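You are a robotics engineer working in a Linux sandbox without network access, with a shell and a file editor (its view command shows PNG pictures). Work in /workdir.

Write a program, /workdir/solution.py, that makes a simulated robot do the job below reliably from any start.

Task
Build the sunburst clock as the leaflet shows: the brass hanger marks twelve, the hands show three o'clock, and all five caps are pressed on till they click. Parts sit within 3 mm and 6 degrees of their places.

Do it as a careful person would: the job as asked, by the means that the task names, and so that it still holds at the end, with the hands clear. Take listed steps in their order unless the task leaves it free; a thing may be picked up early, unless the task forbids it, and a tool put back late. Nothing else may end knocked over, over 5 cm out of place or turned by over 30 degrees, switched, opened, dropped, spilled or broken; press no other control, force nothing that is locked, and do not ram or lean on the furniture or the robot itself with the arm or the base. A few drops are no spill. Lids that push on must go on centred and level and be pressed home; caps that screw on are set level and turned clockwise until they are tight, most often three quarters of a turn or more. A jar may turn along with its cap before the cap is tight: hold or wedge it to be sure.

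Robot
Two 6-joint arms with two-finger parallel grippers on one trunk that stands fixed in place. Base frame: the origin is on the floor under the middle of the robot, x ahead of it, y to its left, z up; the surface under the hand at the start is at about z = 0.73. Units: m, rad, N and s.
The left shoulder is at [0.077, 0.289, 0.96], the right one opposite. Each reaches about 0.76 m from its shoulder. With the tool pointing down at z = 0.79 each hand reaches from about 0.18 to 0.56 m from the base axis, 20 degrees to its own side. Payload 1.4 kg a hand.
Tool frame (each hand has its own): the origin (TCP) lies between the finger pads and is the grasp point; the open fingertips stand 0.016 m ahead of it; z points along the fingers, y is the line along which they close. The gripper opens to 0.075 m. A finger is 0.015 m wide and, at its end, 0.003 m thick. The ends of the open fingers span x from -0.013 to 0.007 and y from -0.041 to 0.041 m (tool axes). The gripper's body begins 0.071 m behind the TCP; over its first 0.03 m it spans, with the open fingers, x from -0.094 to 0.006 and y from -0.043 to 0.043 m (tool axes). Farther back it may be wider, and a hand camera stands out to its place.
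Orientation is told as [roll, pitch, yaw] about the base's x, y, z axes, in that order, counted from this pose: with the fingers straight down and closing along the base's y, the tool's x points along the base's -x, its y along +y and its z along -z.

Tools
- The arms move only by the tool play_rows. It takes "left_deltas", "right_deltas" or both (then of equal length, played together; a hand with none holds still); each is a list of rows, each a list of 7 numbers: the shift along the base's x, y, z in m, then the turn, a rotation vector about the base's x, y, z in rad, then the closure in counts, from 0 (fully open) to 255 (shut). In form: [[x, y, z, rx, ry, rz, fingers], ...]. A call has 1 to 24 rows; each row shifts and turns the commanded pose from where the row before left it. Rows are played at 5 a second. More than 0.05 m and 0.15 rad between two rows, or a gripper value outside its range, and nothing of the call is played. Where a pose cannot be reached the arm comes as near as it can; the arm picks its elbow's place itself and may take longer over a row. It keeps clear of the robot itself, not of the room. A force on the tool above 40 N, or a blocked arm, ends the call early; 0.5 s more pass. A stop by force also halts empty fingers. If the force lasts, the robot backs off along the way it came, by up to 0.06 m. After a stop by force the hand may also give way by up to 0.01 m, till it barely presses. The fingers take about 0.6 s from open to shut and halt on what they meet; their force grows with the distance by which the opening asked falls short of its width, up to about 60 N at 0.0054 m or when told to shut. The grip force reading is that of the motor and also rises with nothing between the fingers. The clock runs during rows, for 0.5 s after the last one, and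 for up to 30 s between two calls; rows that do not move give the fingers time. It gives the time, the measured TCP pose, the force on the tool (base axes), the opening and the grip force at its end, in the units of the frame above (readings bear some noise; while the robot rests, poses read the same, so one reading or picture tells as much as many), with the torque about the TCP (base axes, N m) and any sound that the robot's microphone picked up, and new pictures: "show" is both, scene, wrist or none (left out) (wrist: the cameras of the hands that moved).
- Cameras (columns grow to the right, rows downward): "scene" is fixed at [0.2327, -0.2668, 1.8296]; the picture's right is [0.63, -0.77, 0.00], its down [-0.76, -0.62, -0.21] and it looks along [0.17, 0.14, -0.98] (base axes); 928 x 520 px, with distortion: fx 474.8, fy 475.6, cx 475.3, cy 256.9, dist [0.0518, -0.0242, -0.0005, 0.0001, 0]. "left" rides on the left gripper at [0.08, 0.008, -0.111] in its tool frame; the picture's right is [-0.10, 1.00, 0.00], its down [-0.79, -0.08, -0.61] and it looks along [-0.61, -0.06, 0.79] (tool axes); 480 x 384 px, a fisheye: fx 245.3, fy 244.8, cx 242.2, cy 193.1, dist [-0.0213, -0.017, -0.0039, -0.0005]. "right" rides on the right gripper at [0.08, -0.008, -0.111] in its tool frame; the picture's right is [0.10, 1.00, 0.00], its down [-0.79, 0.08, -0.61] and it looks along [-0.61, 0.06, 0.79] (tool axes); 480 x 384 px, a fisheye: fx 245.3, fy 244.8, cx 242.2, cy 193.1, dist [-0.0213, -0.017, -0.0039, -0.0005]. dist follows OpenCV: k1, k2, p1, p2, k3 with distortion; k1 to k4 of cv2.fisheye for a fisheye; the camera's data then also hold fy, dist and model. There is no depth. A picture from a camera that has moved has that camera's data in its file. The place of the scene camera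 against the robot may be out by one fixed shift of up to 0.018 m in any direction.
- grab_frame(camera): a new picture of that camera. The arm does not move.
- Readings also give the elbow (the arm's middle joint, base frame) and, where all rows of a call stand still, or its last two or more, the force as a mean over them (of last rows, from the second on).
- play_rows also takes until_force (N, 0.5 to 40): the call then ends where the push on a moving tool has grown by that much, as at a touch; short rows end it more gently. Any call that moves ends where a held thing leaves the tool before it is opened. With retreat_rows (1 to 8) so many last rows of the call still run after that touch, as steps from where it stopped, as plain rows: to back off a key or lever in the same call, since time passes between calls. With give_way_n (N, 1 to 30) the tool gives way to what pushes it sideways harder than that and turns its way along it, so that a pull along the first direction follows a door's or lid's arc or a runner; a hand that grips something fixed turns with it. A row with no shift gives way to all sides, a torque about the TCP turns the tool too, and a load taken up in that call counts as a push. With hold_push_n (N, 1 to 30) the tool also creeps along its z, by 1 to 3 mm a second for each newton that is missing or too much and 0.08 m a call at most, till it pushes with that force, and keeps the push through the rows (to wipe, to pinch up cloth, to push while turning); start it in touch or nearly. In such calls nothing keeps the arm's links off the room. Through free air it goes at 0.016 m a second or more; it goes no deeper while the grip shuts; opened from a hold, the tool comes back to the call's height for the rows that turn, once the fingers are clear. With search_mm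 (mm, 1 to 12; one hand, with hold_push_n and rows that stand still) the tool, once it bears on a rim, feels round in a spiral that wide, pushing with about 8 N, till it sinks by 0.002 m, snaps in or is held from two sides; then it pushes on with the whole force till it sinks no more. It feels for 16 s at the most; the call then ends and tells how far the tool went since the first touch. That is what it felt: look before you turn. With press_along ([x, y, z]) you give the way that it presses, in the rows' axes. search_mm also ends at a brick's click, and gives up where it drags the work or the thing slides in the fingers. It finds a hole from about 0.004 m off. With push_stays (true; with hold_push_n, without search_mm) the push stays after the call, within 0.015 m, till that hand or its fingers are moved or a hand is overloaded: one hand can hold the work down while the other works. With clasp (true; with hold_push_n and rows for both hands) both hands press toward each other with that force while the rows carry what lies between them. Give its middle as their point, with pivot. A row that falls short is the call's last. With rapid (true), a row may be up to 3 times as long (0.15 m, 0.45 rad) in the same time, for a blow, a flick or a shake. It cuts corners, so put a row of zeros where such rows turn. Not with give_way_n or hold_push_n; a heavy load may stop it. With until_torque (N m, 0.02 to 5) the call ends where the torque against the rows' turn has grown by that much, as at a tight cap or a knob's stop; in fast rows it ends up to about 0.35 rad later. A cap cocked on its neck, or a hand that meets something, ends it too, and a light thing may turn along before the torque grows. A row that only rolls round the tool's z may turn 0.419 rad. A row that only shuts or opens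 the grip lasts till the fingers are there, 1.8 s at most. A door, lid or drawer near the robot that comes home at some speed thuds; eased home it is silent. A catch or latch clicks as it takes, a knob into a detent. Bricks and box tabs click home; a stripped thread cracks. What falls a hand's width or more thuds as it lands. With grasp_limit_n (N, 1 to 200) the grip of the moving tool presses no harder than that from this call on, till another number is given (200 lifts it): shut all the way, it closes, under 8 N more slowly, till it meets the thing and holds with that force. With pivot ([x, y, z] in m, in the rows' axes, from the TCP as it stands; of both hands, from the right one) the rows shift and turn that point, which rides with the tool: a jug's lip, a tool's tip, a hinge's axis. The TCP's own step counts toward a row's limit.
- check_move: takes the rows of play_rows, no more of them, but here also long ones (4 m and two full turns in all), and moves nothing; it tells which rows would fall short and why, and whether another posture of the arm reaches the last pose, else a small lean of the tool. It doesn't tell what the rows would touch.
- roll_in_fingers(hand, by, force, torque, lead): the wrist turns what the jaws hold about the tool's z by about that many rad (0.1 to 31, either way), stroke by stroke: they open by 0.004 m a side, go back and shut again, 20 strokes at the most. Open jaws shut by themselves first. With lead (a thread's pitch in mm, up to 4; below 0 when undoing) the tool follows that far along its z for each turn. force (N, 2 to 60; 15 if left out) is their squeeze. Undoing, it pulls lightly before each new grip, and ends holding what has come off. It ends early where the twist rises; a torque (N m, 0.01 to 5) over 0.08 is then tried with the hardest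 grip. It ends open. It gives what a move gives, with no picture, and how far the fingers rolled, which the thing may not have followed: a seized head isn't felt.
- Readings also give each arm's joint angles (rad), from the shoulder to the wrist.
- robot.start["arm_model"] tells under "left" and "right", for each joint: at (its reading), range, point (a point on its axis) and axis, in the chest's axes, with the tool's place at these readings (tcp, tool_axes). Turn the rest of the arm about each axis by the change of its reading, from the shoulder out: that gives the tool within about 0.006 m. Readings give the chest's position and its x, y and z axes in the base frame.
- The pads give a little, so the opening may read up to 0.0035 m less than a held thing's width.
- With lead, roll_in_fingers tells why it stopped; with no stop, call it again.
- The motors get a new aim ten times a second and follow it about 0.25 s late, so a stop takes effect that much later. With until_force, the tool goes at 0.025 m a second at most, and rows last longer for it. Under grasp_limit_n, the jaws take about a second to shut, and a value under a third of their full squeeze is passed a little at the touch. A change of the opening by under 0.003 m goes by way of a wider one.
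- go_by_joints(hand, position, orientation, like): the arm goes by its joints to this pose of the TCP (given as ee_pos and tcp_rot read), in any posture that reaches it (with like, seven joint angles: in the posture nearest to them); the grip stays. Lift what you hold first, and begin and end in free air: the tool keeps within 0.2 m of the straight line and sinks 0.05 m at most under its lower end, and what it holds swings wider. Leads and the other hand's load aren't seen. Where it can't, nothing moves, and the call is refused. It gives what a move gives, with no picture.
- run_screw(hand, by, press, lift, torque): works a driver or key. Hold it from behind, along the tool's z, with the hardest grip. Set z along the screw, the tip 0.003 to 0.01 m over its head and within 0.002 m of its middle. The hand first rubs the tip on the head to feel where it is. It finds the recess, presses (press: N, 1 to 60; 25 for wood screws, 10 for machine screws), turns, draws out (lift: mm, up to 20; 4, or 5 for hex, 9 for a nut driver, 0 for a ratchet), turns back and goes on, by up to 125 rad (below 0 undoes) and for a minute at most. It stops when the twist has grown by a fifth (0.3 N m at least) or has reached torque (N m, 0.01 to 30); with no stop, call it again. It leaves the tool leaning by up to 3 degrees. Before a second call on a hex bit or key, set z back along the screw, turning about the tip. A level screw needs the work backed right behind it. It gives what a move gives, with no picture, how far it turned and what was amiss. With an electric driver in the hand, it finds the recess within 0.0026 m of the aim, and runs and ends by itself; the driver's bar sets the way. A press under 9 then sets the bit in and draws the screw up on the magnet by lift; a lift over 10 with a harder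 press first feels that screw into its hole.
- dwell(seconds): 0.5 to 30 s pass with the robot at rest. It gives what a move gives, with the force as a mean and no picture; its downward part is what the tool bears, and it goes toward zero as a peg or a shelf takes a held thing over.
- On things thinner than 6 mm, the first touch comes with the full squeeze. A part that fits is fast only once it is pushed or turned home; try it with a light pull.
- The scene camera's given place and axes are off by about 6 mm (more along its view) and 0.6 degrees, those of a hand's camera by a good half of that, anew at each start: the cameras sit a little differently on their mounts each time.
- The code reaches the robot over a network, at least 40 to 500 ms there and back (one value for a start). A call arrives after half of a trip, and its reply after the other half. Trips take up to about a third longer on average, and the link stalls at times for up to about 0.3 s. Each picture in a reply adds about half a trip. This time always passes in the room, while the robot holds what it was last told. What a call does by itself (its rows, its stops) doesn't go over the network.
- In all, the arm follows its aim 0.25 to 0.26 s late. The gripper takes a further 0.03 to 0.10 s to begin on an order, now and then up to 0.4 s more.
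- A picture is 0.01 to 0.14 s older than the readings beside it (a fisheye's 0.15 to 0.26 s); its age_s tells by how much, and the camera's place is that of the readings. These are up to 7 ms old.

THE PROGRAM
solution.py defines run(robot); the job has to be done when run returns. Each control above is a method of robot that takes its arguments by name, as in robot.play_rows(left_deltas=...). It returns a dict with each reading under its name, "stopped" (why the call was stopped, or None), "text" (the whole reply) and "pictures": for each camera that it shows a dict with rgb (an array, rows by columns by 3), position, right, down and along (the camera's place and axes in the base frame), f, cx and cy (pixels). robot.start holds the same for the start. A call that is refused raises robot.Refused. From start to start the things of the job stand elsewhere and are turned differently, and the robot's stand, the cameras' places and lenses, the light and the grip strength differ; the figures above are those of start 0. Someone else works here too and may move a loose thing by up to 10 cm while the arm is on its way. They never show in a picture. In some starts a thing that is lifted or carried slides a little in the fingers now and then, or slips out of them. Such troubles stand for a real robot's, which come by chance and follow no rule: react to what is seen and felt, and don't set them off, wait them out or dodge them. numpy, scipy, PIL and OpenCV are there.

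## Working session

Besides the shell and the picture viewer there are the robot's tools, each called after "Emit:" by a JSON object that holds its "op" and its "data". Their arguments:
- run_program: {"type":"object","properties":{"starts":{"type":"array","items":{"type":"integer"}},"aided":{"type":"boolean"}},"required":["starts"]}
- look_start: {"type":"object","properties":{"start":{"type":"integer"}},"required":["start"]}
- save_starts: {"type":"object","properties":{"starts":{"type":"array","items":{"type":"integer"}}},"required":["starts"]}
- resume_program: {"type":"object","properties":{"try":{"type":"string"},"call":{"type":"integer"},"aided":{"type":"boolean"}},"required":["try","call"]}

Start 0 reads:
clock: 0.0
left_ee_pos: [0.3115, 0.1186, 0.9623]
left_tcp_rot: [0.014, 0.004, -0.003]
left_ft_force: [0.9, 0.6, -0.4]
left_torque: [-0.01, 0.0, -0.04]
left_width: 0.0751
left_grasp_force: 0.0
left_joint angles: [0.555, 0.297, 0.0, 1.555, 1.3, 1.58, 0.552]
left_elbow: [0.1421, 0.2488, 1.213]
right_ee_pos: [0.341, -0.1981, 0.9626]
right_tcp_rot: [0.011, -0.005, 0.0]
right_ft_force: [0.3, -0.8, -0.1]
right_torque: [-0.02, 0.01, 0.0]
right_width: 0.0751
right_grasp_force: 0.0
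right_joint angles: [0.3, 0.257, 0.0, 1.604, 1.274, 1.562, 0.3]
right_elbow: [0.1429, -0.2739, 1.215]
chest position: [-0.0, 0.0, 0.9598]
chest axes: [[1.0, -0.0004, 0.0], [0.0004, 1.0, 0.0], [0.0, 0.0, 1.0]]
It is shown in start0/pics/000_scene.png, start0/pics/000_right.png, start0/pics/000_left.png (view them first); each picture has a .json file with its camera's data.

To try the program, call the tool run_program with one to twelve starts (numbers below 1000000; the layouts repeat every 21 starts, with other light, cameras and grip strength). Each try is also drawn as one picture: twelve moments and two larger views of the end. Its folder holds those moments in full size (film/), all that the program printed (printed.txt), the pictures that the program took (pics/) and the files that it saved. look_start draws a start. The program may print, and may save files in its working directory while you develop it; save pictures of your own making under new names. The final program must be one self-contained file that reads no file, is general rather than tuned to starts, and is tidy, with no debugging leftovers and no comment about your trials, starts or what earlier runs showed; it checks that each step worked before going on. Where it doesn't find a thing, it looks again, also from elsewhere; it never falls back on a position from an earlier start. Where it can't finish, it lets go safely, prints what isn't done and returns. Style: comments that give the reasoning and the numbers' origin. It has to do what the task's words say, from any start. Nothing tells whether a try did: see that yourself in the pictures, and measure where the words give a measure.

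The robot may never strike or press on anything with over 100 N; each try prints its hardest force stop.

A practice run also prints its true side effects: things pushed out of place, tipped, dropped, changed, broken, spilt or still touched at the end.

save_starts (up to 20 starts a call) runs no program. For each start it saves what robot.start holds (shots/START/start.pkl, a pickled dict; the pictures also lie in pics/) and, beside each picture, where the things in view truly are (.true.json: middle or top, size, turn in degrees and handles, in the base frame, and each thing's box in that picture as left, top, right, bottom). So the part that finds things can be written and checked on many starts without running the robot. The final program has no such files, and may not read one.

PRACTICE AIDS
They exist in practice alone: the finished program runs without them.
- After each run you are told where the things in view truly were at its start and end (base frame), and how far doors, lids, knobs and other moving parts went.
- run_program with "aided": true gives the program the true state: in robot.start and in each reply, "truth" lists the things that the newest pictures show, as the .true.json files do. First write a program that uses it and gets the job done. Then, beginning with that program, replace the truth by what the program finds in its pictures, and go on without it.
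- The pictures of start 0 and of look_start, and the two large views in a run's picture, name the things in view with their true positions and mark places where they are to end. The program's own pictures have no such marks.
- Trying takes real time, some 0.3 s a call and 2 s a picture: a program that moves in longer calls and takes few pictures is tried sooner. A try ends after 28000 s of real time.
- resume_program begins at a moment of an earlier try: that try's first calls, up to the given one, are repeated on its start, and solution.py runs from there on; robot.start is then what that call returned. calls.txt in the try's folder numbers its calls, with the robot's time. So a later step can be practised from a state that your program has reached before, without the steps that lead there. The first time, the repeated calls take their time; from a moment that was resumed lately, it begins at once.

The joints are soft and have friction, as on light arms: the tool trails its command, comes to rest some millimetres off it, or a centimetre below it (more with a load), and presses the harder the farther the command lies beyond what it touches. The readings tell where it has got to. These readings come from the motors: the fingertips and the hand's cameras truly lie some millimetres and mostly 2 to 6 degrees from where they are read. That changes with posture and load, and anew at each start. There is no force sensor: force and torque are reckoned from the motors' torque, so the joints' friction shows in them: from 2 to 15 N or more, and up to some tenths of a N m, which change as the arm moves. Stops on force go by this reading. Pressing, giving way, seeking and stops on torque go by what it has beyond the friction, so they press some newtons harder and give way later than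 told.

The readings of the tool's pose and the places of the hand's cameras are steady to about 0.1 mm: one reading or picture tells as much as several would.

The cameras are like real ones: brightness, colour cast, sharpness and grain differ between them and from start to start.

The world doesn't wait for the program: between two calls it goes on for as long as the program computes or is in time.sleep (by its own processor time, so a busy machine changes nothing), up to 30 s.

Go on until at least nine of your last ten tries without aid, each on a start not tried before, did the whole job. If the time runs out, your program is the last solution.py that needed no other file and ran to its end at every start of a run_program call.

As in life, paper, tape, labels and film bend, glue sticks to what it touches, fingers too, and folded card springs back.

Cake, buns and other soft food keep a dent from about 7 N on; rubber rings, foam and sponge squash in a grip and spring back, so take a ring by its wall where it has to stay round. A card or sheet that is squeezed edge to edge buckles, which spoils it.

```bash
cd /workdir; ls -laR . | head -50; cat start0/pics/*.json; nproc; free -g; python3 -c "import cv2, scipy, numpy; print(cv2.__version__, scipy.__version__, numpy.__version__)"
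```

```text
.:
total 16
drwxr-xr-x  4 agent agent 4096 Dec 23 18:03 .
drwxr-xr-x 22 root  root  4096 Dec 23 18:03 ..
drwxr-xr-x  2 agent agent 4096 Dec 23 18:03 pics
drwxr-xr-x  3 agent agent 4096 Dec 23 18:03 start0

./pics:
total 8
drwxr-xr-x 2 agent agent 4096 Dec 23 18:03 .
drwxr-xr-x 4 agent agent 4096 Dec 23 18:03 ..

./start0:
total 12
drwxr-xr-x 3 agent agent 4096 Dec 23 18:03 .
drwxr-xr-x 4 agent agent 4096 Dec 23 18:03 ..
drwxr-xr-x 2 agent agent 4096 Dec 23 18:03 pics

./start0/pics:
total 1324
drwxr-xr-x 2 agent agent   4096 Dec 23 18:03 .
drwxr-xr-x 3 agent agent   4096 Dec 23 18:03 ..
-rw-r--r-- 1 agent agent    276 Jan  1  1970 000_left.json
-rw-r--r-- 1 agent agent 324995 Jan  1  1970 000_left.png
-rw-r--r-- 1 agent agent    277 Jan  1  1970 000_right.json
-rw-r--r-- 1 agent agent 322507 Jan  1  1970 000_right.png
-rw-r--r-- 1 agent agent    276 Jan  1  1970 000_scene.json
-rw-r--r-- 1 agent agent 680000 Jan  1  1970 000_scene.png
{"position": [0.2315, 0.1254, 1.0728], "right": [0.1009, 0.9949, 0.0111], "down": [0.7889, -0.0868, 0.6083], "along": [0.6062, -0.0526, -0.7936], "f": 245.3, "cx": 242.2, "cy": 193.1, "fy": 244.8, "dist": [-0.0213, -0.017, -0.0039, -0.0005], "model": "fisheye", "age_s": 0.21}{"position": [0.2605, -0.2071, 1.0731], "right": [-0.0973, 0.9952, 0.0087], "down": [0.7844, 0.0713, 0.6163], "along": [0.6127, 0.0668, -0.7875], "f": 245.3, "cx": 242.2, "cy": 193.1, "fy": 244.8, "dist": [-0.0213, -0.017, -0.0039, -0.0005], "model": "fisheye", "age_s": 0.216}{"position": [0.2327, -0.2668, 1.8296], "right": [0.6336, -0.7737, 0.0], "down": [-0.7556, -0.6188, -0.2146], "along": [0.166, 0.136, -0.9767], "f": 474.8, "cx": 475.3, "cy": 256.9, "fy": 475.6, "dist": [0.0518, -0.0242, -0.0005, 0.0001, 0], "model": "radial", "age_s": 0.064}2
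               total        used        free      shared  buff/cache   available
Mem:               3           0           3           0           0           3
Swap:              0           0           0
4.12.0 1.16.1 2.3.5
```

View /workdir/start0/pics/000_scene.png

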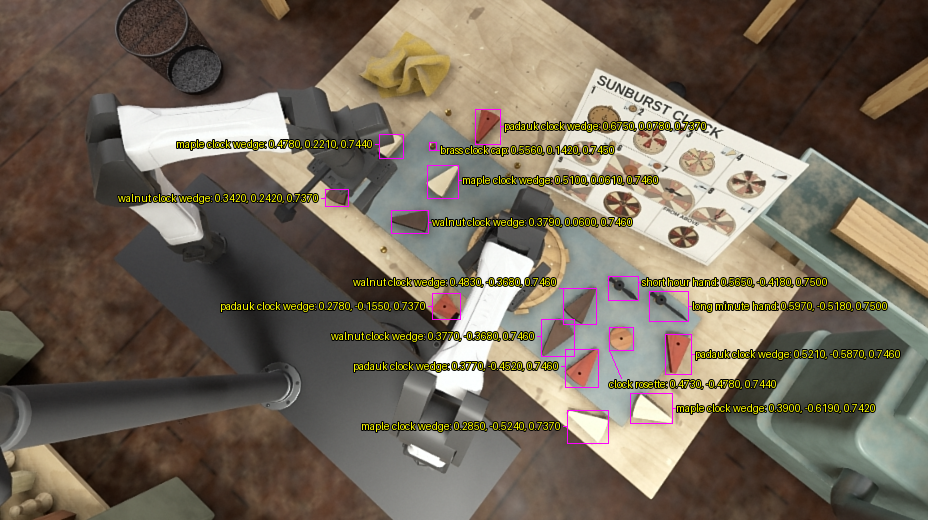

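View /workdir/start0/pics/000_right.png

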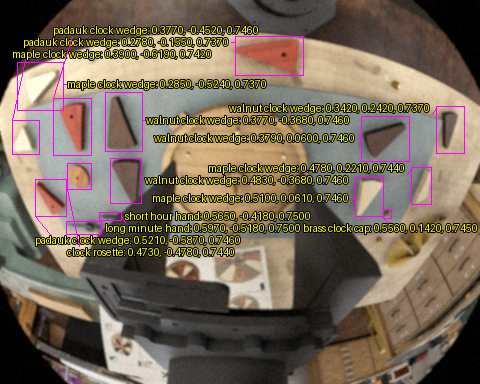

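View /workdir/start0/pics/000_left.png

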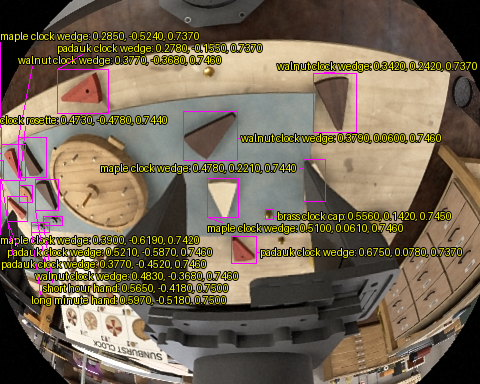

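Emit:
{"op": "save_starts", "data": {"starts": [0,1,2,3,4,5,6,7,8,9,10,11,12,13,14,15,16,17,18,19]}}

```text
shots/0: start.pkl, pics/000_scene.true.json, pics/000_right.true.json, pics/000_left.true.json
shots/1: start.pkl, pics/000_scene.true.json, pics/000_right.true.json, pics/000_left.true.json
shots/2: start.pkl, pics/000_scene.true.json, pics/000_right.true.json, pics/000_left.true.json
shots/3: start.pkl, pics/000_scene.true.json, pics/000_right.true.json, pics/000_left.true.json
shots/4: start.pkl, pics/000_scene.true.json, pics/000_right.true.json, pics/000_left.true.json
shots/5: start.pkl, pics/000_scene.true.json, pics/000_right.true.json, pics/000_left.true.json
shots/6: start.pkl, pics/000_scene.true.json, pics/000_right.true.json, pics/000_left.true.json
shots/7: start.pkl, pics/000_scene.true.json, pics/000_right.true.json, pics/000_left.true.json
shots/8: start.pkl, pics/000_scene.true.json, pics/000_right.true.json, pics/000_left.true.json
shots/9: start.pkl, pics/000_scene.true.json, pics/000_right.true.json, pics/000_left.true.json
shots/10: start.pkl, pics/000_scene.true.json, pics/000_right.true.json, pics/000_left.true.json
shots/11: start.pkl, pics/000_scene.true.json, pics/000_right.true.json, pics/000_left.true.json
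shots/12: start.pkl, pics/000_scene.true.json, pics/000_right.true.json, pics/000_left.true.json
shots/13: start.pkl, pics/000_scene.true.json, pics/000_right.true.json, pics/000_left.true.json
shots/14: start.pkl, pics/000_scene.true.json, pics/000_right.true.json, pics/000_left.true.json
shots/15: start.pkl, pics/000_scene.true.json, pics/000_right.true.json, pics/000_left.true.json
shots/16: start.pkl, pics/000_scene.true.json, pics/000_right.true.json, pics/000_left.true.json
shots/17: start.pkl, pics/000_scene.true.json, pics/000_right.true.json, pics/000_left.true.json
shots/18: start.pkl, pics/000_scene.true.json, pics/000_right.true.json, pics/000_left.true.json
shots/19: start.pkl, pics/000_scene.true.json, pics/000_right.true.json, pics/000_left.true.json
```

Emit:
{"op": "look_start", "data": {"start": 1}}

```text
clock: 0.0
left_ee_pos: [0.3127, 0.115, 0.9628]
left_tcp_rot: [-0.01, -0.002, -0.003]
left_ft_force: [0.0, 0.7, -0.9]
left_torque: [0.03, -0.02, -0.02]
left_width: 0.0751
left_grasp_force: 0.0
left_joint angles: [0.553, 0.291, 0.0, 1.557, 1.285, 1.564, 0.55]
left_elbow: [0.1421, 0.249, 1.213]
right_ee_pos: [0.2433, -0.4845, 0.9869]
right_tcp_rot: [-0.011, 0.0, -0.009]
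right_ft_force: [0.0, 0.4, 0.5]
right_torque: [-0.03, 0.03, -0.01]
right_width: 0.0751
right_grasp_force: 0.2
right_joint angles: [-0.677, 0.073, 0.0, 1.721, 1.34, 1.58, -0.668]
right_elbow: [0.0912, -0.325, 1.2231]
chest position: [-0.0, 0.0001, 0.9599]
chest axes: [[1.0, -0.0004, 0.0], [0.0004, 1.0, 0.0], [0.0, 0.0, 1.0]]
pictures: runs/002_start1/pics/000_scene.png, runs/002_start1/pics/000_right.png, runs/002_start1/pics/000_left.png
```

```bash
cd /workdir; ls -R shots/0 runs; cat shots/0/pics/000_scene.true.json; echo; python3 -c "
import pickle
d=pickle.load(open('shots/0/start.pkl','rb'))
for k,v in d.items():
    if k=='pictures':
        for c,p in v.items(): print(c,{a:(b if a!='rgb' else b.shape) for a,b in p.items()})
    else: print(k,repr(v))
"
```

```text
runs:
002_start1

runs/002_start1:
pics

runs/002_start1/pics:
000_left.json
000_left.png
000_right.json
000_right.png
000_scene.json
000_scene.png

shots/0:
pics
start.pkl

shots/0/pics:
000_left.json
000_left.png
000_left.true.json
000_right.json
000_right.png
000_right.true.json
000_scene.json
000_scene.png
000_scene.true.json
{"time_s": 0.0, "things": [{"name": "padauk clock wedge", "centre": [0.675, 0.078, 0.737], "size": [0.083, 0.051, 0.014], "yaw": 14.0, "tilt": 0, "foot_top_z": [0.73, 0.744], "box": [475, 109, 500, 144]}, {"name": "maple clock wedge", "centre": [0.39, -0.619, 0.742], "size": [0.083, 0.051, 0.014], "yaw": 107.0, "tilt": 8, "foot_top_z": [0.729, 0.755], "box": [630, 393, 672, 423]}, {"name": "walnut clock wedge", "centre": [0.379, 0.06, 0.746], "size": [0.083, 0.051, 0.014], "yaw": -52.0, "tilt": 0, "foot_top_z": [0.739, 0.753], "box": [391, 210, 428, 233]}, {"name": "padauk clock wedge", "centre": [0.521, -0.587, 0.746], "size": [0.083, 0.051, 0.014], "yaw": 26.0, "tilt": 0, "foot_top_z":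 [0.739, 0.753], "box": [665, 334, 691, 374]}, {"name": "maple clock wedge", "centre": [0.478, 0.221, 0.744], "size": [0.083, 0.051, 0.014], "yaw": 16.0, "tilt": 12, "foot_top_z": [0.73, 0.758], "box": [379, 134, 403, 158]}, {"name": "walnut clock wedge", "centre": [0.377, -0.368, 0.746], "size": [0.083, 0.051, 0.014], "yaw": 0.0, "tilt": 0, "foot_top_z": [0.739, 0.753], "box": [541, 319, 574, 356]}, {"name": "padauk clock wedge", "centre": [0.278, -0.155, 0.737], "size": [0.083, 0.051, 0.014], "yaw": 88.0, "tilt": 0, "foot_top_z": [0.73, 0.744], "box": [432, 293, 460, 319]}, {"name": "maple clock wedge", "centre": [0.285, -0.524, 0.737], "size": [0.083, 0.051, 0.014], "yaw": -78.0, "tilt": 0, "foot_top_z": [0.73, 0.744], "box": [567, 410, 608, 443]}, {"name": "walnut clock wedge", "centre": [0.342, 0.242, 0.737], "size": [0.083, 0.051, 0.014], "yaw": -166.0, "tilt": 0, "foot_top_z": [0.73, 0.744], "box": [325, 189, 348, 206]}, {"name": "padauk clock wedge", "centre": [0.377, -0.452, 0.746], "size": [0.083, 0.051, 0.014], "yaw": 180.0, "tilt": 0, "foot_top_z": [0.739, 0.753], "box": [565, 349, 598, 387]}, {"name": "maple clock wedge", "centre": [0.51, 0.061, 0.746], "size": [0.083, 0.051, 0.014], "yaw": 177.0, "tilt": 0, "foot_top_z": [0.739, 0.753], "box": [427, 165, 458, 198]}, {"name": "walnut clock wedge", "centre": [0.483, -0.368, 0.746], "size": [0.083, 0.051, 0.014], "yaw": 180.0, "tilt": 0, "foot_top_z": [0.739, 0.753], "box": [563, 288, 596, 324]}, {"name": "clock rosette", "centre": [0.473, -0.478, 0.744], "size": [0.05, 0.05, 0.01], "yaw": -33.0, "tilt": 0, "foot_top_z": [0.739, 0.749], "box": [609, 327, 633, 350]}, {"name": "short hour hand", "centre": [0.565, -0.418, 0.75], "size": [0.078, 0.022, 0.009], "yaw": -90.0, "tilt": 0, "foot_top_z": [0.746, 0.755],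 "box": [608, 276, 638, 300]}, {"name": "long minute hand", "centre": [0.597, -0.518, 0.75], "size": [0.097, 0.022, 0.009], "yaw": -90.0, "tilt": 0, "foot_top_z": [0.746, 0.755], "box": [649, 291, 688, 321]}, {"name": "brass clock cap", "centre": [0.556, 0.142, 0.745], "size": [0.015, 0.015, 0.012], "yaw": -172.0, "tilt": 0, "foot_top_z": [0.739, 0.751], "box": [429, 142, 436, 150]}]}
stopped None
text 'clock: 0.0\nleft_ee_pos: [0.3115, 0.1186, 0.9623]\nleft_tcp_rot: [0.014, 0.004, -0.003]\nleft_ft_force: [0.9, 0.6, -0.4]\nleft_torque: [-0.01, 0.0, -0.04]\nleft_width: 0.0751\nleft_grasp_force: 0.0\nleft_joint angles: [0.555, 0.297, 0.0, 1.555, 1.3, 1.58, 0.552]\nleft_elbow: [0.1421, 0.2488, 1.213]\nright_ee_pos: [0.341, -0.1981, 0.9626]\nright_tcp_rot: [0.011, -0.005, 0.0]\nright_ft_force: [0.3, -0.8, -0.1]\nright_torque: [-0.02, 0.01, 0.0]\nright_width: 0.0751\nright_grasp_force: 0.0\nright_joint angles: [0.3, 0.257, 0.0, 1.604, 1.274, 1.562, 0.3]\nright_elbow: [0.1429, -0.2739, 1.215]\nchest position: [-0.0, 0.0, 0.9598]\nchest axes: [[1.0, -0.0004, 0.0], [0.0004, 1.0, 0.0], [0.0, 0.0, 1.0]]'
clock 0.0
left_ee_pos [0.3115, 0.1186, 0.9623]
left_tcp_rot [0.014, 0.004, -0.003]
left_ft_force [0.9, 0.6, -0.4]
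left_torque [-0.01, 0.0, -0.04]
left_width 0.0751
left_grasp_force 0.0
left_joint angles [0.555, 0.297, 0.0, 1.555, 1.3, 1.58, 0.552]
left_elbow [0.1421, 0.2488, 1.213]
right_ee_pos [0.341, -0.1981, 0.9626]
right_tcp_rot [0.011, -0.005, 0.0]
right_ft_force [0.3, -0.8, -0.1]
right_torque [-0.02, 0.01, 0.0]
right_width 0.0751
right_grasp_force 0.0
right_joint angles [0.3, 0.257, 0.0, 1.604, 1.274, 1.562, 0.3]
right_elbow [0.1429, -0.2739, 1.215]
chest position [-0.0, 0.0, 0.9598]
chest axes [[1.0, -0.0004, 0.0], [0.0004, 1.0, 0.0], [0.0, 0.0, 1.0]]
scene {'position': array([ 0.2327, -0.2668,  1.8296]), 'right': array([ 0.6336, -0.7737,  0.    ]), 'down': array([-0.7556, -0.6188, -0.2146]), 'along': array([ 0.166 ,  0.136 , -0.9767]), 'f': 474.8, 'cx': 475.3, 'cy': 256.9, 'fy': 475.6, 'dist': array([ 0.0518, -0.0242, -0.0005,  0.0001,  0.    ]), 'model': 'radial', 'age_s': 0.064, 'rgb': (520, 928, 3)}
right {'position': array([ 0.2605, -0.2071,  1.0731]), 'right': array([-0.0973,  0.9952,  0.0087]), 'down': array([0.7844, 0.0713, 0.6163]), 'along': array([ 0.6127,  0.0668, -0.7875]), 'f': 245.3, 'cx': 242.2, 'cy': 193.1, 'fy': 244.8, 'dist': array([-0.0213, -0.017 , -0.0039, -0.0005]), 'model': 'fisheye', 'age_s': 0.216, 'rgb': (384, 480, 3)}
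left {'position': array([0.2315, 0.1254, 1.0728]), 'right': array([0.1009, 0.9949, 0.0111]), 'down': array([ 0.7889, -0.0868,  0.6083]), 'along': array([ 0.6062, -0.0526, -0.7936]), 'f': 245.3, 'cx': 242.2, 'cy': 193.1, 'fy': 244.8, 'dist': array([-0.0213, -0.017 , -0.0039, -0.0005]), 'model': 'fisheye', 'age_s': 0.21, 'rgb': (384, 480, 3)}
arm_model {'left': {'at': [0.55519, 0.29583, 0.0, 1.55456, 1.30097, 1.58022, 0.55187], 'range': [[-2.58309, 3.01942], [-1.53589, 2.05949], [0.0, 0.0], [0.03491, 3.05433], [-1.53589, 1.53589], [0.03491, 3.10669], [-2.05949, 2.05949]], 'point': [[0.06, 0.3, -0.0409], [0.077, 0.2894, 0.0], [0.077, 0.2894, 0.0], [0.1424, 0.2489, 0.2525], [0.3566, 0.116, 0.2426], [0.3895, 0.0956, 0.1682], [0.3558, 0.1169, 0.1333]], 'axis': [[0.0, 0.0, -1.0], [0.5271, 0.8498, 0.0], [0.0, 0.0, 0.0], [0.5271, 0.8498, 0.0], [0.5271, 0.8498, 0.0], [0.8498, -0.5271, -0.0099], [0.0034, -0.0133, 0.9999]], 'slides': [False, False, False, False, False, False, False], 'tcp': [0.3114, 0.1188, 0.0024], 'tool_axes': [[-1.0, 0.0033, 0.0034], [0.0034, 0.9999, 0.0132], [-0.0034, 0.0133, -0.9999]]}, 'right': {'at': [0.3002, 0.25639, 0.0, 1.60326, 1.27409, 1.5619, 0.3002], 'range': [[-2.58309, 3.01942], [-1.53589, 2.05949], [0.0, 0.0], [0.03491, 3.05433], [-1.53589, 1.53589], [0.03491, 3.10669], [-2.05949, 2.05949]], 'point': [[0.06, -0.3, -0.0409], [0.0791, -0.2941, 0.0], [0.0791, -0.2941, 0.0], [0.1431, -0.2743, 0.2554], [0.3837, -0.1998, 0.2431], [0.422, -0.1879, 0.1694], [0.3845, -0.1992, 0.1338]], 'axis': [[0.0, 0.0, 1.0], [-0.2957, 0.9553, 0.0], [0.0, 0.0, 0.0], [-0.2957, 0.9553, 0.0], [-0.2957, 0.9553, 0.0], [-0.9553, -0.2957, -0.0077], [0.0047, 0.0107, -0.9999]], 'slides': [False, False, False, False, False, False, False], 'tcp': [0.3411, -0.1978, 0.0026], 'tool_axes':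 [[-1.0, 0.0, -0.0047], [-0.0001, 0.9999, 0.0107], [0.0047, 0.0107, -0.9999]]}}
```

View /workdir/runs/002_start1/pics/000_scene.png

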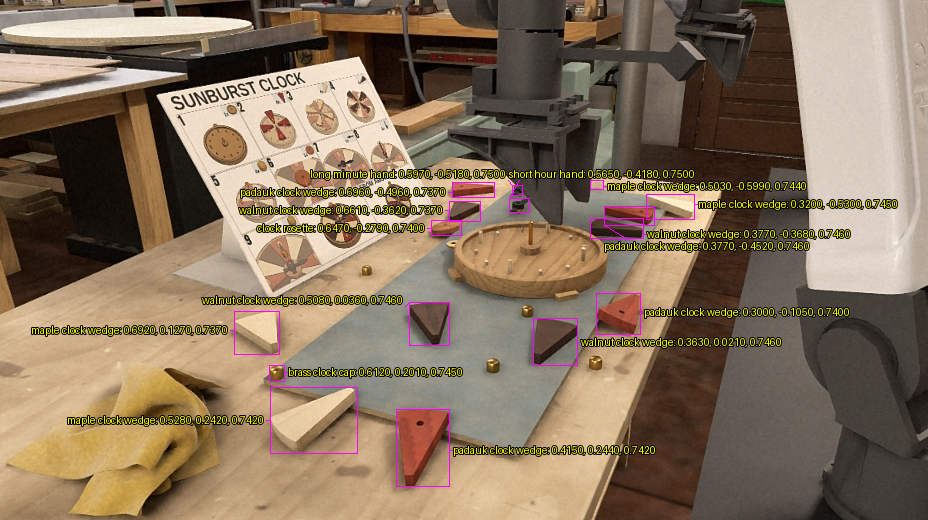

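View /workdir/shots/1/pics/000_scene.png

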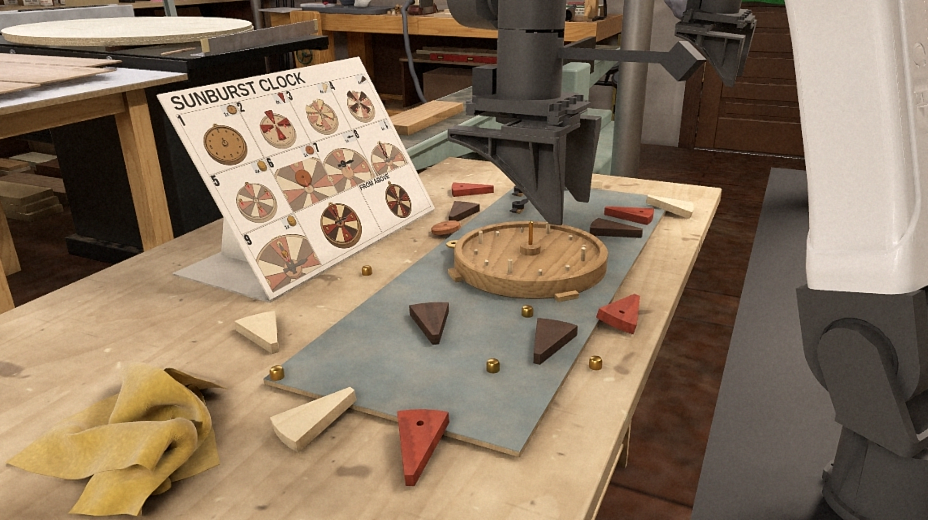

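Emit:
{"op": "save_starts", "data": {"starts": [20,21,22,23,24,25,26,27,28,29,30,31,32,33,34,35,36,37,38,39]}}

```text
shots/20: start.pkl, pics/000_scene.true.json, pics/000_right.true.json, pics/000_left.true.json
shots/21: start.pkl, pics/000_scene.true.json, pics/000_right.true.json, pics/000_left.true.json
shots/22: start.pkl, pics/000_scene.true.json, pics/000_right.true.json, pics/000_left.true.json
shots/23: start.pkl, pics/000_scene.true.json, pics/000_right.true.json, pics/000_left.true.json
shots/24: start.pkl, pics/000_scene.true.json, pics/000_right.true.json, pics/000_left.true.json
shots/25: start.pkl, pics/000_scene.true.json, pics/000_right.true.json, pics/000_left.true.json
shots/26: start.pkl, pics/000_scene.true.json, pics/000_right.true.json, pics/000_left.true.json
shots/27: start.pkl, pics/000_scene.true.json, pics/000_right.true.json, pics/000_left.true.json
shots/28: start.pkl, pics/000_scene.true.json, pics/000_right.true.json, pics/000_left.true.json
shots/29: start.pkl, pics/000_scene.true.json, pics/000_right.true.json, pics/000_left.true.json
shots/30: start.pkl, pics/000_scene.true.json, pics/000_right.true.json, pics/000_left.true.json
shots/31: start.pkl, pics/000_scene.true.json, pics/000_right.true.json, pics/000_left.true.json
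shots/32: start.pkl, pics/000_scene.true.json, pics/000_right.true.json, pics/000_left.true.json
shots/33: start.pkl, pics/000_scene.true.json, pics/000_right.true.json, pics/000_left.true.json
shots/34: start.pkl, pics/000_scene.true.json, pics/000_right.true.json, pics/000_left.true.json
shots/35: start.pkl, pics/000_scene.true.json, pics/000_right.true.json, pics/000_left.true.json
shots/36: start.pkl, pics/000_scene.true.json, pics/000_right.true.json, pics/000_left.true.json
shots/37: start.pkl, pics/000_scene.true.json, pics/000_right.true.json, pics/000_left.true.json
shots/38: start.pkl, pics/000_scene.true.json, pics/000_right.true.json, pics/000_left.true.json
shots/39: start.pkl, pics/000_scene.true.json, pics/000_right.true.json, pics/000_left.true.json
```

```bash
cd /workdir; mkdir -p view; python3 -c "
import pickle, cv2, numpy as np
for g in range(4):
    ims=[]
    for s in range(g*6,g*6+6):
        d=pickle.load(open(f'shots/{s}/start.pkl','rb'))
        p=d['pictures']['scene']
        im=p['rgb'][:,:,::-1].copy()
        print(s,p['position'],p['along'],p['f'],im.shape,d['left_ee_pos'],d['right_ee_pos'],d['pictures']['left']['f'],d['pictures']['left']['rgb'].shape)
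        im=cv2.resize(im,(928,520))
        cv2.putText(im,str(s),(10,30),0,1,(0,255,0),2)
        ims.append(im)
    cv2.imwrite(f'view/scenes{g}.png',np.vstack([np.hstack(ims[i:i+2]) for i in (0,2,4)]))
"
```

```text
0 [ 0.2327 -0.2668  1.8296] [ 0.166   0.136  -0.9767] 474.8 (520, 928, 3) [0.3115, 0.1186, 0.9623] [0.341, -0.1981, 0.9626] 245.3 (384, 480, 3)
1 [0.1489 0.7053 1.1732] [ 0.3799 -0.8325 -0.4033] 692.6 (520, 928, 3) [0.3127, 0.115, 0.9628] [0.2433, -0.4845, 0.9869] 245.3 (384, 480, 3)
2 [ 0.2405 -0.097   1.8376] [ 0.188  -0.0115 -0.9821] 566.9 (520, 928, 3) [0.3309, 0.2129, 0.9885] [0.2736, -0.4451, 0.9593] 245.3 (384, 480, 3)
3 [ 0.2939 -0.2435  1.8531] [ 0.1982  0.029  -0.9797] 692.6 (520, 928, 3) [0.2674, 0.0594, 0.9624] [0.3367, -0.2062, 0.9877] 245.3 (384, 480, 3)
4 [0.1268 0.6956 1.1022] [ 0.3971 -0.8537 -0.3369] 692.6 (520, 928, 3) [0.3036, 0.141, 1.0259] [0.2714, -0.4528, 0.9833] 245.3 (384, 480, 3)
5 [0.0249 0.686  1.2168] [ 0.3967 -0.8078 -0.436 ] 595.3 (520, 928, 3) [0.2984, 0.1496, 1.0175] [0.2656, -0.4589, 0.9607] 245.3 (384, 480, 3)
6 [ 0.2725 -0.3358  1.8353] [ 0.1149  0.1731 -0.9782] 451.5 (520, 928, 3) [0.3127, 0.1058, 0.962] [0.3431, -0.1952, 0.9623] 245.3 (384, 480, 3)
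7 [-0.0511 -0.9809  1.0946] [ 0.562   0.7581 -0.3308] 692.6 (520, 928, 3) [0.349, 0.1821, 0.9626] [0.2663, -0.4564, 1.0041] 245.3 (384, 480, 3)
8 [ 0.1669 -0.0774  1.8324] [ 0.2311 -0.0784 -0.9698] 451.8 (520, 928, 3) [0.3209, 0.0893, 0.9632] [0.2357, -0.4953, 0.9605] 245.3 (384, 480, 3)
9 [ 0.1395 -0.4129  2.1835] [ 0.1567  0.1694 -0.973 ] 654.8 (520, 928, 3) [0.3479, 0.1845, 0.9627] [0.2604, -0.4657, 0.9608] 245.3 (384, 480, 3)
10 [ 0.2252 -0.3732  1.9117] [ 0.1178  0.1451 -0.9824] 482.7 (520, 928, 3) [0.3143, 0.1064, 0.9624] [0.2592, -0.4716, 0.9613] 245.3 (384, 480, 3)
11 [ 0.2353 -0.3432  1.881 ] [ 0.1224  0.1665 -0.9784] 497.1 (520, 928, 3) [0.2782, 0.4401, 0.9603] [0.3356, -0.2066, 0.9624] 245.3 (384, 480, 3)
12 [ 0.2276 -0.3421  1.8576] [ 0.1514  0.1759 -0.9727] 480.6 (520, 928, 3) [0.3045, 0.1345, 0.9906] [0.2692, -0.4554, 1.0202] 245.3 (384, 480, 3)
13 [ 0.2083 -0.1283  1.9004] [ 0.1572  0.099  -0.9826] 558.1 (520, 928, 3) [0.2665, 0.4559, 0.9901] [0.3035, -0.1353, 0.9624] 245.3 (384, 480, 3)
14 [ 0.297  -0.2952  1.8532] [ 0.1601  0.197  -0.9672] 532.4 (520, 928, 3) [0.3541, 0.1743, 0.9631] [0.2633, -0.4607, 1.009] 245.3 (384, 480, 3)
15 [0.0389 0.6921 1.7229] [ 0.3294 -0.6043 -0.7255] 692.6 (520, 928, 3) [0.3049, 0.1333, 0.9623] [0.2466, -0.4775, 1.0222] 245.3 (384, 480, 3)
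16 [-0.089   0.8828  2.1709] [ 0.2668 -0.5764 -0.7723] 692.6 (520, 928, 3) [0.3187, 0.096, 0.9629] [0.2588, -0.4643, 1.0203] 245.3 (384, 480, 3)
17 [ 0.0699 -0.423   2.1776] [ 0.2039  0.1814 -0.962 ] 692.6 (520, 928, 3) [0.2696, 0.0511, 0.9629] [0.3438, -0.1927, 0.9625] 245.3 (384, 480, 3)
18 [-0.0338 -0.4083  2.1466] [ 0.2835  0.1339 -0.9496] 692.6 (520, 928, 3) [0.2656, 0.0678, 1.0166] [0.2181, -0.5132, 0.9619] 245.3 (384, 480, 3)
19 [ 0.1611 -0.3403  1.8377] [ 0.2244  0.1833 -0.9571] 517.6 (520, 928, 3) [0.3112, 0.1169, 0.9628] [0.2533, -0.4732, 0.9595] 245.3 (384, 480, 3)
20 [ 0.1888 -0.2259  1.876 ] [ 0.2287  0.1241 -0.9656] 546.1 (520, 928, 3) [0.2883, 0.4216, 0.9591] [0.3345, -0.2076, 0.9621] 245.3 (384, 480, 3)
21 [ 0.0681 -0.2397  2.1525] [ 0.2903  0.0746 -0.954 ] 692.6 (520, 928, 3) [0.3172, 0.0901, 0.9636] [0.3049, -0.1329, 1.0062] 245.3 (384, 480, 3)
22 [0.3078 0.7565 1.0763] [ 0.1415 -0.9507 -0.2761] 654.0 (520, 928, 3) [0.3119, 0.117, 0.9629] [0.2683, -0.194, 1.03] 245.3 (384, 480, 3)
23 [0.1418 0.6946 1.1317] [ 0.3934 -0.8504 -0.3493] 692.6 (520, 928, 3) [0.2985, 0.1476, 1.0159] [0.2733, -0.445, 0.9592] 245.3 (384, 480, 3)
```

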